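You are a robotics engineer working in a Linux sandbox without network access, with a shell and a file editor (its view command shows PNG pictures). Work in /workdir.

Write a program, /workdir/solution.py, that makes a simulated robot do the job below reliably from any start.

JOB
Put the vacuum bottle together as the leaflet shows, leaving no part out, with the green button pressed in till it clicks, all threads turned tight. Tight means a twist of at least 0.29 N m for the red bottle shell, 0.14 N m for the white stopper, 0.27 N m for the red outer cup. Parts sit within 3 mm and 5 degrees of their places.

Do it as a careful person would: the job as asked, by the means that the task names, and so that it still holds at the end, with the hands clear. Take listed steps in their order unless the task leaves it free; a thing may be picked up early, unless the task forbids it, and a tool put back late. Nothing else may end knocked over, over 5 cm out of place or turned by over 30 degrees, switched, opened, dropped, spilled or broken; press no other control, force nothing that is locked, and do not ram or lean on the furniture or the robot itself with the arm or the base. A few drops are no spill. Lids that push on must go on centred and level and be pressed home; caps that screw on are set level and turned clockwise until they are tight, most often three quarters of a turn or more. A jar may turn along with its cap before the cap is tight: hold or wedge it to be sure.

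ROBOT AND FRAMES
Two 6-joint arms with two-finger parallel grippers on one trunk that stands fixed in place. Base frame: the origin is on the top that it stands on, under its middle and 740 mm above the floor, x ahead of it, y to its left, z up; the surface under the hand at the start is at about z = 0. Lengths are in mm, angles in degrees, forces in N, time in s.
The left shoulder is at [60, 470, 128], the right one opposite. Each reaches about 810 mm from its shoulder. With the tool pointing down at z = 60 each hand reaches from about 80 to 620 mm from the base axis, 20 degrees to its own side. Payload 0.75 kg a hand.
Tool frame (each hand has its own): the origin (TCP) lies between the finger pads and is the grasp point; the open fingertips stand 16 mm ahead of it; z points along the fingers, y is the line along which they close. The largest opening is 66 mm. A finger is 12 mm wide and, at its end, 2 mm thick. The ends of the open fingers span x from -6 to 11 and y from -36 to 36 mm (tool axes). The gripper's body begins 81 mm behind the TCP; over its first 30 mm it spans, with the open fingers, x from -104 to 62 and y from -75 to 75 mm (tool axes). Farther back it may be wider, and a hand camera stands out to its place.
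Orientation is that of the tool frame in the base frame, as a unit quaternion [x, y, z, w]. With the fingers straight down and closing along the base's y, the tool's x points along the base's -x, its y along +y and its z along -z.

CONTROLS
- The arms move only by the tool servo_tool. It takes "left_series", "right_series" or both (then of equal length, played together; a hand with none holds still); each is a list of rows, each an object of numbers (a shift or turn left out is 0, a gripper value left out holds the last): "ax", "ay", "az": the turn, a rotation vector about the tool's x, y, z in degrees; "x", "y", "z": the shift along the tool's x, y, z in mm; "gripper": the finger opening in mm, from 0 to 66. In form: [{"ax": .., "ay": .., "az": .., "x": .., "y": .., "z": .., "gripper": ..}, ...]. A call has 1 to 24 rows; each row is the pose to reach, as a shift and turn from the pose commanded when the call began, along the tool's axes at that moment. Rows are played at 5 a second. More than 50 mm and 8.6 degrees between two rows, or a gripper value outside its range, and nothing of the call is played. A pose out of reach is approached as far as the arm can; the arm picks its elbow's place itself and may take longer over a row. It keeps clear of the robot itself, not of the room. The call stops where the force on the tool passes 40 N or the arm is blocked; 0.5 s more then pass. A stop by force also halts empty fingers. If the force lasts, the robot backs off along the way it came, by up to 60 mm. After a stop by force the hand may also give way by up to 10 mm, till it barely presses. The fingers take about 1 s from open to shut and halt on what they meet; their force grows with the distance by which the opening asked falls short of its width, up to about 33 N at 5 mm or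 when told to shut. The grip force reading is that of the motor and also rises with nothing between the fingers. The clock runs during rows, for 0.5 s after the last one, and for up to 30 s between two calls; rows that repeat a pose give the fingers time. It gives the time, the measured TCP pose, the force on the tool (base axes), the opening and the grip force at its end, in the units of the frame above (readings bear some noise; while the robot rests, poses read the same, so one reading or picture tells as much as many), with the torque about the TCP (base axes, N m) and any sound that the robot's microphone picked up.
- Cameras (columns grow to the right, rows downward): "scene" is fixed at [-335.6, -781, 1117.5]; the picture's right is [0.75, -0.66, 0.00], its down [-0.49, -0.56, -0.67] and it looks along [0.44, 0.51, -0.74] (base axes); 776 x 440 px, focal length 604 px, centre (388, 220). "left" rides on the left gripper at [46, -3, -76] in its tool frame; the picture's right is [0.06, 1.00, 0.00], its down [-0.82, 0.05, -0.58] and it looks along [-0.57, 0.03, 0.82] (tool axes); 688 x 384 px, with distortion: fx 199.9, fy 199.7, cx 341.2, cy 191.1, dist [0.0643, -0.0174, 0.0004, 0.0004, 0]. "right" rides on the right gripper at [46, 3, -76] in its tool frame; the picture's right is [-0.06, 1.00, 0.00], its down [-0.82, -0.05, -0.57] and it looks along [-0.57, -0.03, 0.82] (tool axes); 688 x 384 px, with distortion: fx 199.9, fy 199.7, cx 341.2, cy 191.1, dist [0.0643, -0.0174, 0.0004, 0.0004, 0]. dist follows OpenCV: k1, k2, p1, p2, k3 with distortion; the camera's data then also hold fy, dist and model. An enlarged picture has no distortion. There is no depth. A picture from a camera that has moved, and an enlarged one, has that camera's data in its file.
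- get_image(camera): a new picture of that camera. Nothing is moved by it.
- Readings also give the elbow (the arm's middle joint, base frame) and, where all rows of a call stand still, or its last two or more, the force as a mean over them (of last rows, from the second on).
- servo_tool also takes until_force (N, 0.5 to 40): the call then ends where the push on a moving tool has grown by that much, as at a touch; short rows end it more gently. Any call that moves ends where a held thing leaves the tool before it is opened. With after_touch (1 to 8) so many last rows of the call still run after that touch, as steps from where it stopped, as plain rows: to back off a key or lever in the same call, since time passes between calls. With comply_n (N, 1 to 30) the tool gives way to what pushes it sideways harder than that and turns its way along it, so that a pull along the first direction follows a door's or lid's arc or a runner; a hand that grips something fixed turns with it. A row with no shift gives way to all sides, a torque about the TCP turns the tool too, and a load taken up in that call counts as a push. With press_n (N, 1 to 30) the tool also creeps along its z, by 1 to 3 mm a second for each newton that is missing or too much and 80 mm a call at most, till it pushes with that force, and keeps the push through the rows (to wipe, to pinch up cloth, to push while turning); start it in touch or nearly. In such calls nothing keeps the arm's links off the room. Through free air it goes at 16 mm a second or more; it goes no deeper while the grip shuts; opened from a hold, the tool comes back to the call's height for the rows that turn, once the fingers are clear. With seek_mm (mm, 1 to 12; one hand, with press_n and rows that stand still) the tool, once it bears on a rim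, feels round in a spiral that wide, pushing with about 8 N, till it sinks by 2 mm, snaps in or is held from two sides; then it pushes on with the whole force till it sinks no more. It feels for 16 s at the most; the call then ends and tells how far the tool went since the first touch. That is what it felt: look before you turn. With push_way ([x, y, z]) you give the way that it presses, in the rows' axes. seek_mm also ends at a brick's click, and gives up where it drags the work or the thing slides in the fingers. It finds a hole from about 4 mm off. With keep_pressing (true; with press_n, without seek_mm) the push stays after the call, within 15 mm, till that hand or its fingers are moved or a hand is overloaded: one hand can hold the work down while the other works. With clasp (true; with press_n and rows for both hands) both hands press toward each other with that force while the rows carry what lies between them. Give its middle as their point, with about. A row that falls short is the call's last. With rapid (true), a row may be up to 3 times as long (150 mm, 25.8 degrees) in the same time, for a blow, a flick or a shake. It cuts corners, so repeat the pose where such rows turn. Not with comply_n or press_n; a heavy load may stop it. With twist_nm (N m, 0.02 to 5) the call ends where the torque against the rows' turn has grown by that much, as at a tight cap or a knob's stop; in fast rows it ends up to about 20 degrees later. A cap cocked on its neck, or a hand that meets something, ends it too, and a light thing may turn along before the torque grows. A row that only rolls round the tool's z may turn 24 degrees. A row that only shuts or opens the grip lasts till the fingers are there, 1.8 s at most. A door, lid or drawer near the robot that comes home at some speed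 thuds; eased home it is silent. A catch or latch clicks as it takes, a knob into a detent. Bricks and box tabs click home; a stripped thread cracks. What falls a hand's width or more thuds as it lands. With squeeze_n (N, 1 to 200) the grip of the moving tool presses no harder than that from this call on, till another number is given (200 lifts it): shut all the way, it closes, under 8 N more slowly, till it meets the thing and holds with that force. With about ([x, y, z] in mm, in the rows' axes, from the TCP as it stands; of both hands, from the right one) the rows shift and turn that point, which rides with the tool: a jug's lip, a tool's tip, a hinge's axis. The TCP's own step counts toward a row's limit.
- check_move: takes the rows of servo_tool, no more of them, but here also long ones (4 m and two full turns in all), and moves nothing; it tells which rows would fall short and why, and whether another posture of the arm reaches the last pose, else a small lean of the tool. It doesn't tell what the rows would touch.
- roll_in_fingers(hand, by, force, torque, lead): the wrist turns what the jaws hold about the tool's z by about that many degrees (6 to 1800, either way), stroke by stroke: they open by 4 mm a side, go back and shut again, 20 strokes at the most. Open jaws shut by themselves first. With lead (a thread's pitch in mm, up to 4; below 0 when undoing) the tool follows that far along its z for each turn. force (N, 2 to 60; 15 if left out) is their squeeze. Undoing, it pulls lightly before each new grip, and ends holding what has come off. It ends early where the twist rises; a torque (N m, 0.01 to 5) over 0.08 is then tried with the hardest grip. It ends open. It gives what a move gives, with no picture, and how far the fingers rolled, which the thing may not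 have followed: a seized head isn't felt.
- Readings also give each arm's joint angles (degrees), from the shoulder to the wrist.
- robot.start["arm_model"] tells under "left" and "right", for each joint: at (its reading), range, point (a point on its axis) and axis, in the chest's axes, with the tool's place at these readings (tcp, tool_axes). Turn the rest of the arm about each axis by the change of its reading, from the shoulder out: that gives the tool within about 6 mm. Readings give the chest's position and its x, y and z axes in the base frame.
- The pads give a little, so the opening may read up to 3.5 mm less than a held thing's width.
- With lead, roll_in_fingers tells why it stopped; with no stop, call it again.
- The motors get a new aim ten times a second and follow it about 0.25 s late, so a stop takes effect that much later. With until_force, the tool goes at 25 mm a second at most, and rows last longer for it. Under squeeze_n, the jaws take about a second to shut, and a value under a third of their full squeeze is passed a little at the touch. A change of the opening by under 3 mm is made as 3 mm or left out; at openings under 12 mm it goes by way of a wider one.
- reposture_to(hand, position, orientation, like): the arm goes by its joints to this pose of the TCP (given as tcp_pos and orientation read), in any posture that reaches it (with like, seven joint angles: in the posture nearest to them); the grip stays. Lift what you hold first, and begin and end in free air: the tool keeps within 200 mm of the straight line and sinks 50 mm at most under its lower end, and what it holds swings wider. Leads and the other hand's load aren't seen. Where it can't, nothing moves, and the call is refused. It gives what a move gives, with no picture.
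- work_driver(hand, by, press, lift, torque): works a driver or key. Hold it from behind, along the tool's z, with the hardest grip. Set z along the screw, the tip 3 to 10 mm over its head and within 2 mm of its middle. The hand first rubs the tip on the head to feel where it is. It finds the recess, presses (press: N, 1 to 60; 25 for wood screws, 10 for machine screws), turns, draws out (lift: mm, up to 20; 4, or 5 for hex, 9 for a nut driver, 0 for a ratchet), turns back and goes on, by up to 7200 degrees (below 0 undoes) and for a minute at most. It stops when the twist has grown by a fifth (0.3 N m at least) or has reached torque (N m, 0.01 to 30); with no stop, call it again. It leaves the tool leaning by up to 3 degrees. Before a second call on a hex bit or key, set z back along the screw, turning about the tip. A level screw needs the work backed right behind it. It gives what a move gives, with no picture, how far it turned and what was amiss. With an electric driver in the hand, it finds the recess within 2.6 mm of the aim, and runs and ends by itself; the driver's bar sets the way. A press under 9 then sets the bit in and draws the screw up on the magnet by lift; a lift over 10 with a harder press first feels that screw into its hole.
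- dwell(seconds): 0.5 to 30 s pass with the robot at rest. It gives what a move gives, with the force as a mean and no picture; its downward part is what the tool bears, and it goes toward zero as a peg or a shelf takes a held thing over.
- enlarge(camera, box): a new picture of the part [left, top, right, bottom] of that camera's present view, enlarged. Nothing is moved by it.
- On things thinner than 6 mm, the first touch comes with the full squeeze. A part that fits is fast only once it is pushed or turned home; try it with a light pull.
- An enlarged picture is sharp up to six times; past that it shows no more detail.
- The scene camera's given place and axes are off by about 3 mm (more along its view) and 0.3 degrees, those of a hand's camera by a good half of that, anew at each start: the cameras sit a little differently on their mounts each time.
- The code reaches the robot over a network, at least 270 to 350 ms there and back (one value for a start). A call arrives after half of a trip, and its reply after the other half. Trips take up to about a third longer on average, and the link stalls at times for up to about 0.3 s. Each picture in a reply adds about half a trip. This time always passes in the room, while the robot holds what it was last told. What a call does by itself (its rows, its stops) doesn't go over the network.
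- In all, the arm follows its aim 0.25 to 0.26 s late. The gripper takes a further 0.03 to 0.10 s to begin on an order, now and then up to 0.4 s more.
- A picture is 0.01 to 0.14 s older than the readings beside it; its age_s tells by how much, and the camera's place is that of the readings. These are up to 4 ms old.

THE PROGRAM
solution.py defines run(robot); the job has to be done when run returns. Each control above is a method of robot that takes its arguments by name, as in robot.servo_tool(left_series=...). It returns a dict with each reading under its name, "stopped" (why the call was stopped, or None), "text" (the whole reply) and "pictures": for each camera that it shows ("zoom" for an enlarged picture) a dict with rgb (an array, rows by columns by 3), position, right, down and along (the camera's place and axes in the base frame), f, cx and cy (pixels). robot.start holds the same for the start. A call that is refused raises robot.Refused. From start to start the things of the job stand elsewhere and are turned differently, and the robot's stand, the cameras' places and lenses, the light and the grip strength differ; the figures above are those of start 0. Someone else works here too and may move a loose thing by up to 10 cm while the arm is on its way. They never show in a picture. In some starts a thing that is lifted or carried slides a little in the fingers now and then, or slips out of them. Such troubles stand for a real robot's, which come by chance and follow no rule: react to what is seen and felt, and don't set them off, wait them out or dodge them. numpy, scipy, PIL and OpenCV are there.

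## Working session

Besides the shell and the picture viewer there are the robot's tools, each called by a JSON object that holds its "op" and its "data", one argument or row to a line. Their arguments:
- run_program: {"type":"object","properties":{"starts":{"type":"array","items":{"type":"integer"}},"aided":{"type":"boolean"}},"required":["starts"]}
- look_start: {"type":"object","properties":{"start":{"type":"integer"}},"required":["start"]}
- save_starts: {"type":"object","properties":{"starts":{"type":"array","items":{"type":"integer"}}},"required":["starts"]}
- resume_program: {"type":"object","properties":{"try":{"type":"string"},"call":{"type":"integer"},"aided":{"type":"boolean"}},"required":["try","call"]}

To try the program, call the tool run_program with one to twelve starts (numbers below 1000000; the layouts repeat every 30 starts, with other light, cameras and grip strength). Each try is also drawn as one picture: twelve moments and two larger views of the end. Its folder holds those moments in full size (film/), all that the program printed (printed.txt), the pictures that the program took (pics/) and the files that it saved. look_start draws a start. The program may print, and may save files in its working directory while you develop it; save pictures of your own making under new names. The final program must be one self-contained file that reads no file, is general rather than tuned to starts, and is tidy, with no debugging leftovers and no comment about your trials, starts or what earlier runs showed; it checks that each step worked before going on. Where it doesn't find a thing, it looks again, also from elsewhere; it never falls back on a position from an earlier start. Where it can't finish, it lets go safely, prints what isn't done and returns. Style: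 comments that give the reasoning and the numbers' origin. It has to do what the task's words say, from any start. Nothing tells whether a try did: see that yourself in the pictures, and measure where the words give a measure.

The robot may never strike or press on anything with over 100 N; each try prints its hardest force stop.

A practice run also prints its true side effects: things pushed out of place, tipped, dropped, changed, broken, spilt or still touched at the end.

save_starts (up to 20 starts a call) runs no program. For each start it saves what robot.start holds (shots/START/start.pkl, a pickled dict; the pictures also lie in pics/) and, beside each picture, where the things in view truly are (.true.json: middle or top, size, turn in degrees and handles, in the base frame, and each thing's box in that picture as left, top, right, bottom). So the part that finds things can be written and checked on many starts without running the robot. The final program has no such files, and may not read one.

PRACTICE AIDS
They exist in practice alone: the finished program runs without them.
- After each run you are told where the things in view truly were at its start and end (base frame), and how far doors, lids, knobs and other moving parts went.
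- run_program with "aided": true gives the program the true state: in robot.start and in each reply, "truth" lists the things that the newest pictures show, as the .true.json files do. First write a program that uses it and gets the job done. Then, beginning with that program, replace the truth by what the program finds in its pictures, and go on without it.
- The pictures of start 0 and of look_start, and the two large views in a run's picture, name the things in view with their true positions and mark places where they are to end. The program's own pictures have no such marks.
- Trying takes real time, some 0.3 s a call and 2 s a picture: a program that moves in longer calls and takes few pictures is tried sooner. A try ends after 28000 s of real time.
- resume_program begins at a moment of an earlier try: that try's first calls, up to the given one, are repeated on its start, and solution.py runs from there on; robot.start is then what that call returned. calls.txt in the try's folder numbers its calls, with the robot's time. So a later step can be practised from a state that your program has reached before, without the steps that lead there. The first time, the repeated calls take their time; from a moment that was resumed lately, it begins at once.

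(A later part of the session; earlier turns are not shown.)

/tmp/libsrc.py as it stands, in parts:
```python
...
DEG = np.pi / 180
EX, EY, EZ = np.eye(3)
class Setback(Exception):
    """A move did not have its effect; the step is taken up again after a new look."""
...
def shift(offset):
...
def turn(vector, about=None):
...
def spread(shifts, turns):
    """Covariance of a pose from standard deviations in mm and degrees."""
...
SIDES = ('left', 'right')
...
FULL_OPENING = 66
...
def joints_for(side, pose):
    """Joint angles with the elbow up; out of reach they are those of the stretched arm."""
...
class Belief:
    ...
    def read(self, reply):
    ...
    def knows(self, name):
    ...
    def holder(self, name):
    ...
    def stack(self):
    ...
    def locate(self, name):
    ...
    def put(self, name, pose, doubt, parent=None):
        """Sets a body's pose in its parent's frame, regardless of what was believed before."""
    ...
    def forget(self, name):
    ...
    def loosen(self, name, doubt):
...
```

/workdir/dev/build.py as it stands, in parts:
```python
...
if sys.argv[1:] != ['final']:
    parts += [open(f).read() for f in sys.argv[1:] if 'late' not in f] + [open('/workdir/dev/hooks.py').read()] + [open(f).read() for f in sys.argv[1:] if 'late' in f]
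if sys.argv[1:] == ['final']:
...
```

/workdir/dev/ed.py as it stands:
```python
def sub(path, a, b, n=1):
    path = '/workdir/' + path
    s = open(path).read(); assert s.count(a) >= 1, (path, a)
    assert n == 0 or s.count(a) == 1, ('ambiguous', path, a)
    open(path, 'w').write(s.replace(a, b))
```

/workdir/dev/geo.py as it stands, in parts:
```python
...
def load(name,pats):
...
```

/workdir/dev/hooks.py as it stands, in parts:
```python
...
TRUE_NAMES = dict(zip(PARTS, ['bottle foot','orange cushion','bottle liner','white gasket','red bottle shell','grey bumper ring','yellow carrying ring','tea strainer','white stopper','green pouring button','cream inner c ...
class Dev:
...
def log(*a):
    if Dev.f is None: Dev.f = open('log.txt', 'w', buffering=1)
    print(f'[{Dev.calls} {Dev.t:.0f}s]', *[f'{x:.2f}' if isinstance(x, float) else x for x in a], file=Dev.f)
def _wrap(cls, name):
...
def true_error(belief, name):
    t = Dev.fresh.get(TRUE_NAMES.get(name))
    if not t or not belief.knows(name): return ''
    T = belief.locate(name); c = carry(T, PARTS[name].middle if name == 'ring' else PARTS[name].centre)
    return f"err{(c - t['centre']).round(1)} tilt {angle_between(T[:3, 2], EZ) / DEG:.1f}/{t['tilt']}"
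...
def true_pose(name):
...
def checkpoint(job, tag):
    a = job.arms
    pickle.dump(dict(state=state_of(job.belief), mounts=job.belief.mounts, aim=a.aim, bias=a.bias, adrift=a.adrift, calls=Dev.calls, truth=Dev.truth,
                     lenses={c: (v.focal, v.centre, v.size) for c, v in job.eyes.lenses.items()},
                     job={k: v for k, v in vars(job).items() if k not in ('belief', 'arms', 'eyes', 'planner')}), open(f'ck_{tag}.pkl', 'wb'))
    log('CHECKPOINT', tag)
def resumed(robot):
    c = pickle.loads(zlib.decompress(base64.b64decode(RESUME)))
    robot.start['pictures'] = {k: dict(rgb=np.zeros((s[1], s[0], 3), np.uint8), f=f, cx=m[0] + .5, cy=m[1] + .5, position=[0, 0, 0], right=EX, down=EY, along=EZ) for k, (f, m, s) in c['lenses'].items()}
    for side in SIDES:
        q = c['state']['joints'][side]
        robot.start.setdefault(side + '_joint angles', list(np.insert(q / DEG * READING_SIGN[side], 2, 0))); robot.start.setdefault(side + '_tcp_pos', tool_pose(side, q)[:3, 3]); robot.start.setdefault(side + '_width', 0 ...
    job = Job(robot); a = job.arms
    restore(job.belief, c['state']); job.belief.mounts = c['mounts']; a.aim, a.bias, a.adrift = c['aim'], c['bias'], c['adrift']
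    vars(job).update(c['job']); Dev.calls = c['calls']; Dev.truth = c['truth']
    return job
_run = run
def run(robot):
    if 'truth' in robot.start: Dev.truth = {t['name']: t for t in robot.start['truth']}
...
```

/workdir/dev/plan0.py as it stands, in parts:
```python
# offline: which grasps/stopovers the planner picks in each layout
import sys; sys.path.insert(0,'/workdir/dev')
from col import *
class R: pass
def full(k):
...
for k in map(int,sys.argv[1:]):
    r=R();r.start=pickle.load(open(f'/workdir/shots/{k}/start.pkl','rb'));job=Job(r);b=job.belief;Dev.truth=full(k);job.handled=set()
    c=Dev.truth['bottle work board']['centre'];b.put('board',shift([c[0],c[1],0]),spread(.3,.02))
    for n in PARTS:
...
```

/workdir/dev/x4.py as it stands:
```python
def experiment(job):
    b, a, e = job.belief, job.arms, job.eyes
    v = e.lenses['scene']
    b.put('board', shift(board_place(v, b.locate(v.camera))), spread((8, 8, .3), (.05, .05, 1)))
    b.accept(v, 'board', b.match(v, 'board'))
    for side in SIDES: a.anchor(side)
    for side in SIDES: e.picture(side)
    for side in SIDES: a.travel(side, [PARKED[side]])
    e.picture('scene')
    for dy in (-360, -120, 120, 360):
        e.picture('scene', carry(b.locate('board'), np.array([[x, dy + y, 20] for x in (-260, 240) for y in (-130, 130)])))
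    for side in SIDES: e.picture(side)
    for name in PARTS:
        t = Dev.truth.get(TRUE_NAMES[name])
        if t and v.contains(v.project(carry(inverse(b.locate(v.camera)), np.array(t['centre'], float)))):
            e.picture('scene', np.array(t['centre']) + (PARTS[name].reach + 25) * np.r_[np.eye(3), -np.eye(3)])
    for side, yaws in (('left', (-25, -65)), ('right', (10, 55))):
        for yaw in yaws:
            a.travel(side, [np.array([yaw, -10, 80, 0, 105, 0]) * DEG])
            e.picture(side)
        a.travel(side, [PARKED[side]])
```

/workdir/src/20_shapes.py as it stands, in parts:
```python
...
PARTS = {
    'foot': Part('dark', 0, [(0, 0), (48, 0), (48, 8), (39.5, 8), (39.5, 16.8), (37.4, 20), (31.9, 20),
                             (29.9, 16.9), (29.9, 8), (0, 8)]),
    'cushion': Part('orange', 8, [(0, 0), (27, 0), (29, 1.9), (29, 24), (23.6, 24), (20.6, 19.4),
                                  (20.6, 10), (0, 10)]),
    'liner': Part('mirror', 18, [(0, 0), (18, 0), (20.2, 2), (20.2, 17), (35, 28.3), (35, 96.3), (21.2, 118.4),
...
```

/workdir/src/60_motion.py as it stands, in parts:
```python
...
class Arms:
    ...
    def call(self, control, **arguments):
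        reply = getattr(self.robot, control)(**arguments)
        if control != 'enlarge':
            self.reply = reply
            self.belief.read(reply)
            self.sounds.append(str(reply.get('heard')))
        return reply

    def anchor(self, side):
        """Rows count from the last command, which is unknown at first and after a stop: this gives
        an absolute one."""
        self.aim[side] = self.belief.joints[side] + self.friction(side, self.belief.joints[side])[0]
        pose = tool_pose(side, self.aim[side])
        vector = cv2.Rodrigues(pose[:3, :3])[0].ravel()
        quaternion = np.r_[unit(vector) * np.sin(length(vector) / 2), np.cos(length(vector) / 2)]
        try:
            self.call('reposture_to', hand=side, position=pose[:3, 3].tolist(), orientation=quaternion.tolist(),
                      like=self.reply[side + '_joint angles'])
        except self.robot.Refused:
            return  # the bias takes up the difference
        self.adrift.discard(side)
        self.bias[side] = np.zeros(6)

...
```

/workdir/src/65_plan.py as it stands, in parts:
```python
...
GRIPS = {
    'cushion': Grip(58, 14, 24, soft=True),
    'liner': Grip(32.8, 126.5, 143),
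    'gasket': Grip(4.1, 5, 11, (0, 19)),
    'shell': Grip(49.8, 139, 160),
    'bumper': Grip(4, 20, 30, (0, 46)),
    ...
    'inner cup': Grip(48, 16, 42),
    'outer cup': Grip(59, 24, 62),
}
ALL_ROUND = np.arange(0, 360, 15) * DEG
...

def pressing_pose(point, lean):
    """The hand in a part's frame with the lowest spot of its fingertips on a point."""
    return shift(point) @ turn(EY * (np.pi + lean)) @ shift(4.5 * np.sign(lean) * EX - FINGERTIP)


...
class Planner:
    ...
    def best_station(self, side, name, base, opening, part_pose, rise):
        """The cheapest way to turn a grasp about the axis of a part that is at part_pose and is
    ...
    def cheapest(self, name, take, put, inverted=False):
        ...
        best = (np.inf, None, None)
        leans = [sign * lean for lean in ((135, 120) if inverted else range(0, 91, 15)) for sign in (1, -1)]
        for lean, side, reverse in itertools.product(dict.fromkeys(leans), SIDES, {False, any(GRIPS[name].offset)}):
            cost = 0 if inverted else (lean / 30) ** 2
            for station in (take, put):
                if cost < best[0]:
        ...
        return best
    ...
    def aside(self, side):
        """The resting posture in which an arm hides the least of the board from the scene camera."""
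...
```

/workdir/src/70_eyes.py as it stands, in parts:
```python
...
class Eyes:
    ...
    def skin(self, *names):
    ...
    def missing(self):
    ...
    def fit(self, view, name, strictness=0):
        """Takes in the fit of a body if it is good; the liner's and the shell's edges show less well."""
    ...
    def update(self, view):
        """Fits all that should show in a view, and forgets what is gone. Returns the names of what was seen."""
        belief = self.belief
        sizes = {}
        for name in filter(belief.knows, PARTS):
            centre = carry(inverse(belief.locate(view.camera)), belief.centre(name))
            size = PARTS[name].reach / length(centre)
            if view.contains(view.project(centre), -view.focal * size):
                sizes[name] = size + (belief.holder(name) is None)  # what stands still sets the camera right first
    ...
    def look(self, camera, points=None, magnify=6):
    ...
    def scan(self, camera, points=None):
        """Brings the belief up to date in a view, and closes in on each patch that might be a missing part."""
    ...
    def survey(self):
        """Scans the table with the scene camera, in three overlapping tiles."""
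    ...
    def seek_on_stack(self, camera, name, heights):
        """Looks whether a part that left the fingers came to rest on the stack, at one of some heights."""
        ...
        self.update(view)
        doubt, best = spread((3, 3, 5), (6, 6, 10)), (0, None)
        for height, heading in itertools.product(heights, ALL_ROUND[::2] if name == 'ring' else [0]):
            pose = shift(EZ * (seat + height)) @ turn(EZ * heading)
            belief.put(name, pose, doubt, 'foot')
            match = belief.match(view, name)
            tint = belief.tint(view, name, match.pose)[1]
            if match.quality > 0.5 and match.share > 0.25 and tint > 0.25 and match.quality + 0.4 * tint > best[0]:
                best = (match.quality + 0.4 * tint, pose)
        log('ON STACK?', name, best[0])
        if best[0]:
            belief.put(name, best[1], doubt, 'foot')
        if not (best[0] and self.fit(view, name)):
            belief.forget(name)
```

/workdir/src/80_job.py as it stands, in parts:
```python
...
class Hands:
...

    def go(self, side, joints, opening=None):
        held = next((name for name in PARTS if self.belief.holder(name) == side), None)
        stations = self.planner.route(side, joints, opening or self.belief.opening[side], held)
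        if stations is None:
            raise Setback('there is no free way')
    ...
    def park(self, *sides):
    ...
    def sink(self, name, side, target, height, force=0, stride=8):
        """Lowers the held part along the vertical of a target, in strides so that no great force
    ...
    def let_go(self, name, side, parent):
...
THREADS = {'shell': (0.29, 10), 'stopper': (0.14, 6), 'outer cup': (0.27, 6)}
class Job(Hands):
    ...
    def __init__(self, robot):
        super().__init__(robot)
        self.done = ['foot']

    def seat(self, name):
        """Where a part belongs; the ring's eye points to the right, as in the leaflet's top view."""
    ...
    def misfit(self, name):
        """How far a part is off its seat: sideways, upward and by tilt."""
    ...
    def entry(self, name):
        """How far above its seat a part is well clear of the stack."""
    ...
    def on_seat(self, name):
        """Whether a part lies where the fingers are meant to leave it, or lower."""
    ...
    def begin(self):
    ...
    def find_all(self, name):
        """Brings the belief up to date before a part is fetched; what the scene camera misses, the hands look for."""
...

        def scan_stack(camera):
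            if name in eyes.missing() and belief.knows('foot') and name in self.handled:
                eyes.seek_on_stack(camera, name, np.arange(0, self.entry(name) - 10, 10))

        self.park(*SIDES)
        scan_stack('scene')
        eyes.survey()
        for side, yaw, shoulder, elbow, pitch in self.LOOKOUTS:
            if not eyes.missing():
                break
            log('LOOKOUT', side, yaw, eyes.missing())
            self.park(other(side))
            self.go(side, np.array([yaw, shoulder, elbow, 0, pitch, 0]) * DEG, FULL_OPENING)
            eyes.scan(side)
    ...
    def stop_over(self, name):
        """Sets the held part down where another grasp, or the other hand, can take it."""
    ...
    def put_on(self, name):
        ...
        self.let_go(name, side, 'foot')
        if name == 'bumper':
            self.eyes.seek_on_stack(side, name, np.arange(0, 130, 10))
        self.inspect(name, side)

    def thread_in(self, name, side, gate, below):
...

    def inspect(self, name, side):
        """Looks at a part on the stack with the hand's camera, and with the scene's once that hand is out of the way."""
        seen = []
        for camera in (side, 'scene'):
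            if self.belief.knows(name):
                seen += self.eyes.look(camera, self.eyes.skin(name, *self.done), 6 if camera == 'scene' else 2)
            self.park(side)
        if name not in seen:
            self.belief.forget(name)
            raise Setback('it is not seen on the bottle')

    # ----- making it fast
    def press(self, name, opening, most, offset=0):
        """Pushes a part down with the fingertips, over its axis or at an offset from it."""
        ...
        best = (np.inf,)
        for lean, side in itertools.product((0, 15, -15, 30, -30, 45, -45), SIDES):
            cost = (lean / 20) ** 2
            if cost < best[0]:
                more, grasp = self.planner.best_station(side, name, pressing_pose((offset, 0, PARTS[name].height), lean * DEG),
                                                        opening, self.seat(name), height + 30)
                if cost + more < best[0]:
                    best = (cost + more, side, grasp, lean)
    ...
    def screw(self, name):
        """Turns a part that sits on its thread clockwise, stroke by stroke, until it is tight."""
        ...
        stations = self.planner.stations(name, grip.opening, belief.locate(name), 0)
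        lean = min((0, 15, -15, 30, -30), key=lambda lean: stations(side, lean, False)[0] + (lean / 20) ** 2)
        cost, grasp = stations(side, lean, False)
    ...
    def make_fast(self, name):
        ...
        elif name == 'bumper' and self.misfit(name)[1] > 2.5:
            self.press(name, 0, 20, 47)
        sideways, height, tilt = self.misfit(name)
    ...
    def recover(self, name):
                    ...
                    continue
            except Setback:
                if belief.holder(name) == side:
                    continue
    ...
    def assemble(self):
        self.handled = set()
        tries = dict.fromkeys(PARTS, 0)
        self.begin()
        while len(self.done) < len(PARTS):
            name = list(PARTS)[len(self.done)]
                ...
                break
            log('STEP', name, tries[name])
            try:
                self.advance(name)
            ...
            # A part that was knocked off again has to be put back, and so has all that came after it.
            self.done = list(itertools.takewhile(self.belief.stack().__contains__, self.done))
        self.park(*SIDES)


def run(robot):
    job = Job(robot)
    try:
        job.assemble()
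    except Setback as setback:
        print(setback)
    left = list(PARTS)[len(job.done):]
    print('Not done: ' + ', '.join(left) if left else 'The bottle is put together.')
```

```bash
cd /workdir && grep "stopped" runs/029_start7/log.txt | cut -c1-420 | sed 's/.*stopped in/stopped in/' | cut -c1-260; python3 - <<'E'
import sys; sys.path.insert(0,'dev')
from ed import sub
# refusals become setbacks
sub('src/60_motion.py',"""        reply = getattr(self.robot, control)(**arguments)
""","""        try:
            reply = getattr(self.robot, control)(**arguments)
        except self.robot.Refused as refusal:
            self.adrift.update(SIDES)
            raise Setback(f'the robot refused: {refusal}') from refusal
""")
sub('src/60_motion.py',"""        except self.robot.Refused:
            return  # the bias""","""        except Setback:
            return  # the bias""")
sub('src/70_eyes.py',"""        doubt, best = spread((3, 3, 5), (6, 6, 10)), (0, None)
        for height, heading in itertools.product(heights, ALL_ROUND[::2] if name == 'ring' else [0]):
            pose = shift(EZ * (seat + height)) @ turn(EZ * heading)
            belief.put(name, pose, doubt, 'foot')
            match = belief.match(view, name)
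            tint = belief.tint(view, name, match.pose)[1]
            if match.quality > 0.5 and match.share > 0.25 and tint > 0.25 and match.quality + 0.4 * tint > best[0]:
                best = (match.quality + 0.4 * tint, pose)
        log('ON STACK?', name, best[0])
        if best[0]:
            belief.put(name, best[1], doubt, 'foot')
        if not (best[0] and self.fit(view, name)):
            belief.forget(name)
""","""        best = (0,)
        # Guided by the stack it sits true; askew it has to fit clearly better to be believed.
        for (doubt, bonus), height, heading in itertools.product(
                ((spread((0.7, 0.7, 5), (1.5, 1.5, 10)), 0.08), (spread((4, 4, 5), (9, 9, 10)), 0)),
                heights, ALL_ROUND[::2] if name == 'ring' else [0]):
            pose = shift(EZ * (seat + height)) @ turn(EZ * heading)
            belief.put(name, pose, doubt, 'foot')
            match = belief.match(view, name)
            if match.quality > 0.5 and match.share > 0.25:
                tint = belief.tint(view, name, match.pose)[1]
                score = match.quality + 0.4 * tint + bonus
                if tint > 0.25 and score > best[0]:
                    best = (score, pose, doubt)
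        log('ON STACK?', name, best[0])
        if best[0]:
            belief.put(name, *best[1:], 'foot')
        if not (best[0] and self.fit(view, name)):
            belief.forget(name)
""")
J='src/80_job.py'
sub(J,"""    def go(self, side, joints, opening=None):
        held = next((name for name in PARTS if self.belief.holder(name) == side), None)
""","""    def go(self, side, joints, opening=None):
        held = next((name for name in PARTS if self.belief.holder(name) == side), None)
        opening = None if held else opening
""")
sub(J,"""        self.done = ['foot']
""","""        self.done = ['foot']
        self.handled = set()  # what has been in the fingers, and so may have landed on the stack
""")
sub(J,"""        def scan_stack(camera):
            if name in eyes.missing() and belief.knows('foot') and name in self.handled:
                eyes.seek_on_stack(camera, name, np.arange(0, self.entry(name) - 10, 10))

        self.park(*SIDES)
        scan_stack('scene')
        eyes.survey()
""","""        def scan_stack(camera):
            if name in eyes.missing() and belief.knows('foot') and name in self.handled:
                eyes.seek_on_stack(camera, name, np.arange(0, self.entry(name) - 10, 10))

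        if belief.holder(name):  # the bottle was moved, and mostly it still shows from where the hand is
            eyes.scan(belief.holder(name))
            eyes.survey()
            if not eyes.missing():
                return
        self.park(*SIDES)
        scan_stack('scene')
        eyes.survey()
""")
sub(J,"""        if name == 'bumper':
            self.eyes.seek_on_stack(side, name, np.arange(0, 130, 10))
        self.inspect(name, side)
""","""        if name == 'bumper':  # it slides on out of this hand's sight
            belief.forget(name)
        self.inspect(name, side, fit.release)
""")
sub(J,"""    def inspect(self, name, side):
        \"\"\"Looks at a part on the stack with the hand's camera, and with the scene's once that hand is out of the way.\"\"\"
        seen = []
        for camera in (side, 'scene'):
            if self.belief.knows(name):
                seen += self.eyes.look(camera, self.eyes.skin(name, *self.done), 6 if camera == 'scene' else 2)
            self.park(side)
        if name not in seen:
            self.belief.forget(name)
            raise Setback('it is not seen on the bottle')
""","""    def inspect(self, name, side, height=0):
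        \"\"\"Looks whether a part is on the stack at some height over its seat, first with the hand that left it.\"\"\"
        belief, seen = self.belief, []
        for camera in (side, 'scene'):
            if belief.knows(name):
                seen += self.eyes.look(camera, self.eyes.skin(name, *self.done), 6 if camera == 'scene' else 2)
            self.park(side)
        if name not in seen:
            belief.forget(name)
        if not belief.knows(name) or (np.array(self.misfit(name)) > (2.5, height + 2.5, 4 * DEG)).any():
            self.view_from_aside(name)
        if not belief.knows(name):
            raise Setback('it is not seen on the bottle')

    def view_from_aside(self, name):
        \"\"\"Heights show badly from above, so in doubt a hand looks at the stack from 200 mm, some 30 degrees up.\"\"\"
        belief, seat, options = self.belief, self.seat(name), []
        for side, lean in itertools.product(SIDES, (-45, 75, -30, 60)):
            base = shift(EZ * (PARTS[name].height + 20)) @ turn(EY * (180 + lean) * DEG) @ shift(-120 * EZ)
            cost, hand = self.planner.best_station(side, 'foot', base, FULL_OPENING, seat, 0)
            options.append((cost + 2 * (lean in (-30, 60)), side, hand))
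        cost, side, hand = min(options, key=lambda option: option[0])
        log('ASIDE', name, cost, side)
        if hand is None:
            return
        self.go(side, joints_for(side, seat @ hand), FULL_OPENING)
        self.eyes.look(side)
        if belief.knows(name):
            belief.loosen(name, spread(1.5, 2))
            if name not in self.eyes.look(side, self.eyes.skin(name, *self.done), 3):
                belief.forget(name)
        if not belief.knows(name) and belief.knows('foot'):
            self.eyes.seek_on_stack(side, name, np.arange(0, self.entry(name) - 10, 10))
""")
sub(J,"""        for lean, side in itertools.product((0, 15, -15, 30, -30, 45, -45), SIDES):
            cost = (lean / 20) ** 2
            if cost < best[0]:
                more, grasp = self.planner.best_station(side, name, pressing_pose((offset, 0, PARTS[name].height), lean * DEG),
                                                        opening, self.seat(name), height + 30)
""","""        for lean, side in itertools.product(leans(range(0, 76, 15)), SIDES):
            cost = (lean / 20) ** 2
            if cost < best[0]:
                base = pressing_pose((offset * np.sign(lean), 0, PARTS[name].height), lean * DEG)
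                more, grasp = self.planner.best_station(side, name, base, opening, self.seat(name), height + 30)
""")
sub(J,"self.press(name, 0, 20, 47)","self.press(name, 0, 20, 46.5)")
sub(J,"lean = min((0, 15, -15, 30, -30), key=","lean = min(leans((0, 15, 30)), key=")
sub('src/65_plan.py',"""        leans = [sign * lean for lean in ((135, 120) if inverted else range(0, 91, 15)) for sign in (1, -1)]
        for lean, side, reverse in itertools.product(dict.fromkeys(leans), SIDES, {False, any(GRIPS[name].offset)}):
""","""        for lean, side, reverse in itertools.product(leans((135, 120) if inverted else range(0, 91, 15)), SIDES,
                                                     {False, any(GRIPS[name].offset)}):
""")
sub('src/65_plan.py',"""def pressing_pose(""","""def leans(sizes):
    return list(dict.fromkeys(sign * size for size in sizes for sign in (1, -1)))


def pressing_pose(""")
sub(J,"""        belief = self.belief
        if not belief.holder(name) and not self.on_seat(name):
            self.find_all(name)
""","""        belief = self.belief
        if not belief.knows('foot'):
            self.find_all(name)
        if not belief.holder(name) and not self.on_seat(name):
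            self.find_all(name)
""")
sub(J,"""        self.handled = set()
        tries = dict.fromkeys(PARTS, 0)
        self.begin()
""","""        tries = dict.fromkeys(PARTS, 0)
""")
sub(J,"""            self.done = list(itertools.takewhile(self.belief.stack().__contains__, self.done))
        self.park(*SIDES)
""","""            self.done = list(itertools.takewhile(self.belief.stack().__contains__, self.done))

    def leave(self):
        \"\"\"Sets down what may still be held, if need be right under the hand, and takes the hands away.\"\"\"
        belief = self.belief
        for name in filter(belief.holder, PARTS):
            try:
                self.stop_over(name)
            except Setback:
                side = belief.holder(name)
                if side:
                    self.sink(name, side, belief.locate(name), -400, 3)
                    self.let_go(name, side, None)
        self.park(*SIDES)
""")
sub(J,"""        job.assemble()
    except""","""        job.begin()
        job.assemble()
        job.leave()
    except""")
sub(J,"            log('STEP', name, tries[name])\n","            log('STEP', name, tries[name], checkpoint(self, name.split()[0] + str(tries[name])))\n")
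H='dev/hooks.py'
sub(H,"lenses={c: (v.focal, v.centre, v.size) for c, v in job.eyes.lenses.items()},","lenses={c: (v.focal, v.centre, v.size) for c, v in job.eyes.lenses.items()}, gains={c: v.gain for c, v in job.eyes.lenses.items()},")
sub(H,"    log('CHECKPOINT', tag)\n","    return ''\n")
sub(H,"    vars(job).update(c['job']);","    for k, g in c['gains'].items(): job.eyes.lenses[k].gain = g\n    vars(job).update(c['job']);")
sub(H,"_run = run\n","def experiment(job):\n    job.assemble(); job.leave(); print('left', list(PARTS)[len(job.done):])\n_run = run\n")
sub(H,"""    print(f'[{Dev.calls} {Dev.t:.0f}s]', *[f'{x:.2f}' if isinstance(x, float) else x for x in a], file=Dev.f)""","""    print(f'[{Dev.calls} {Dev.t:.0f}s]', *[f'{x:.2f}' if isinstance(x, float) else np.array(x) if isinstance(x, tuple) and x and isinstance(x[0], float) else x for x in a], file=Dev.f)""")
E
cat > /tmp/bt.py <<'E'
import sys; sys.path.insert(0,'/workdir/dev')
sys.argv=sys.argv[:1]
exec(open('/workdir/dev/plan0.py').read())
Dev.f=sys.stdout
class Stop(Exception): pass
def stop(*a,**k): raise Stop
for k in (10,5,7):
    r=R();r.start=pickle.load(open(f'/workdir/shots/{k}/start.pkl','rb'));job=Job(r);b=job.belief;Dev.truth=full(k)
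    c=Dev.truth['bottle work board']['centre'];b.put('board',shift([c[0],c[1],0]),spread(.3,.02))
    for n in PARTS:
        if TRUE_NAMES[n] in Dev.truth: b.put(n,true_pose(n),spread(.5,.1))
    b.put('foot',shift([308,c[1],8]),spread(.5,.1));job.go=stop;job.park=stop
    for s in SIDES: b.joints[s]=job.planner.aside(s)
    for n in list(PARTS)[1:]:
        b.put(n,shift(EZ*PARTS[n].seat)@turn(-EZ*np.pi/2),spread(.5,.1),'foot')
        for f in ([lambda:job.view_from_aside(n)] if n in('cushion','bumper','ring','outer cup') else [])+([lambda:job.press(n,0,20,46.5)] if n=='bumper' else [lambda:job.press(n,35.5,20)] if n=='gasket' else [lambda:job.press(n,6,20)] if n=='button' else [lambda:job.screw(n)] if n in THREADS else []):
            try: f()
            except Stop: pass
            except Setback as e: print(n,e)
        job.done.append(n)
E
python3 /tmp/bt.py | cut -c7- | tr '\n' ';'
```

```text
stopped in row 7 (left hand): the held thing left the tool; the commanded pose is now the measured one
 ASIDE cushion 0.25 left; PRESS gasket 0.22 ('right',) (0,); SCREW shell right 0 0.14; ASIDE bumper 0.24 left; PRESS bumper 15.07 ('right',) (-75,); ASIDE ring 0.03 left; SCREW stopper right -15 0.03; PRESS button 0.59 ('right',) (-15,); ASIDE outer cup 0.03 left; SCREW outer cup right -15 0.21; ASIDE cushion 0.34 right; PRESS gasket 0.03 ('left',) (0,); SCREW shell left 0 0.03; ASIDE bumper 0.23 right; PRESS bumper 15.00 ('right',) (-75,); ASIDE ring 0.04 right; SCREW stopper left 0 0.03; PRESS button 0.03 ('left',) (0,); ASIDE outer cup 0.04 right; SCREW outer cup left 0 0.18; ASIDE cushion 0.38 right; PRESS gasket 0.03 ('left',) (0,); SCREW shell left 0 0.03; ASIDE bumper 0.28 right; PRESS bumper 15.29 ('right',) (-75,); ASIDE ring 0.03 left; SCREW stopper left 0 0.14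; PRESS button 0.59 ('left',) (-15,); ASIDE outer cup 0.03 left; SCREW outer cup left 0 0.28;
```

```bash
cd /workdir && python3 dev/build.py
```

```text
2315 lines
```

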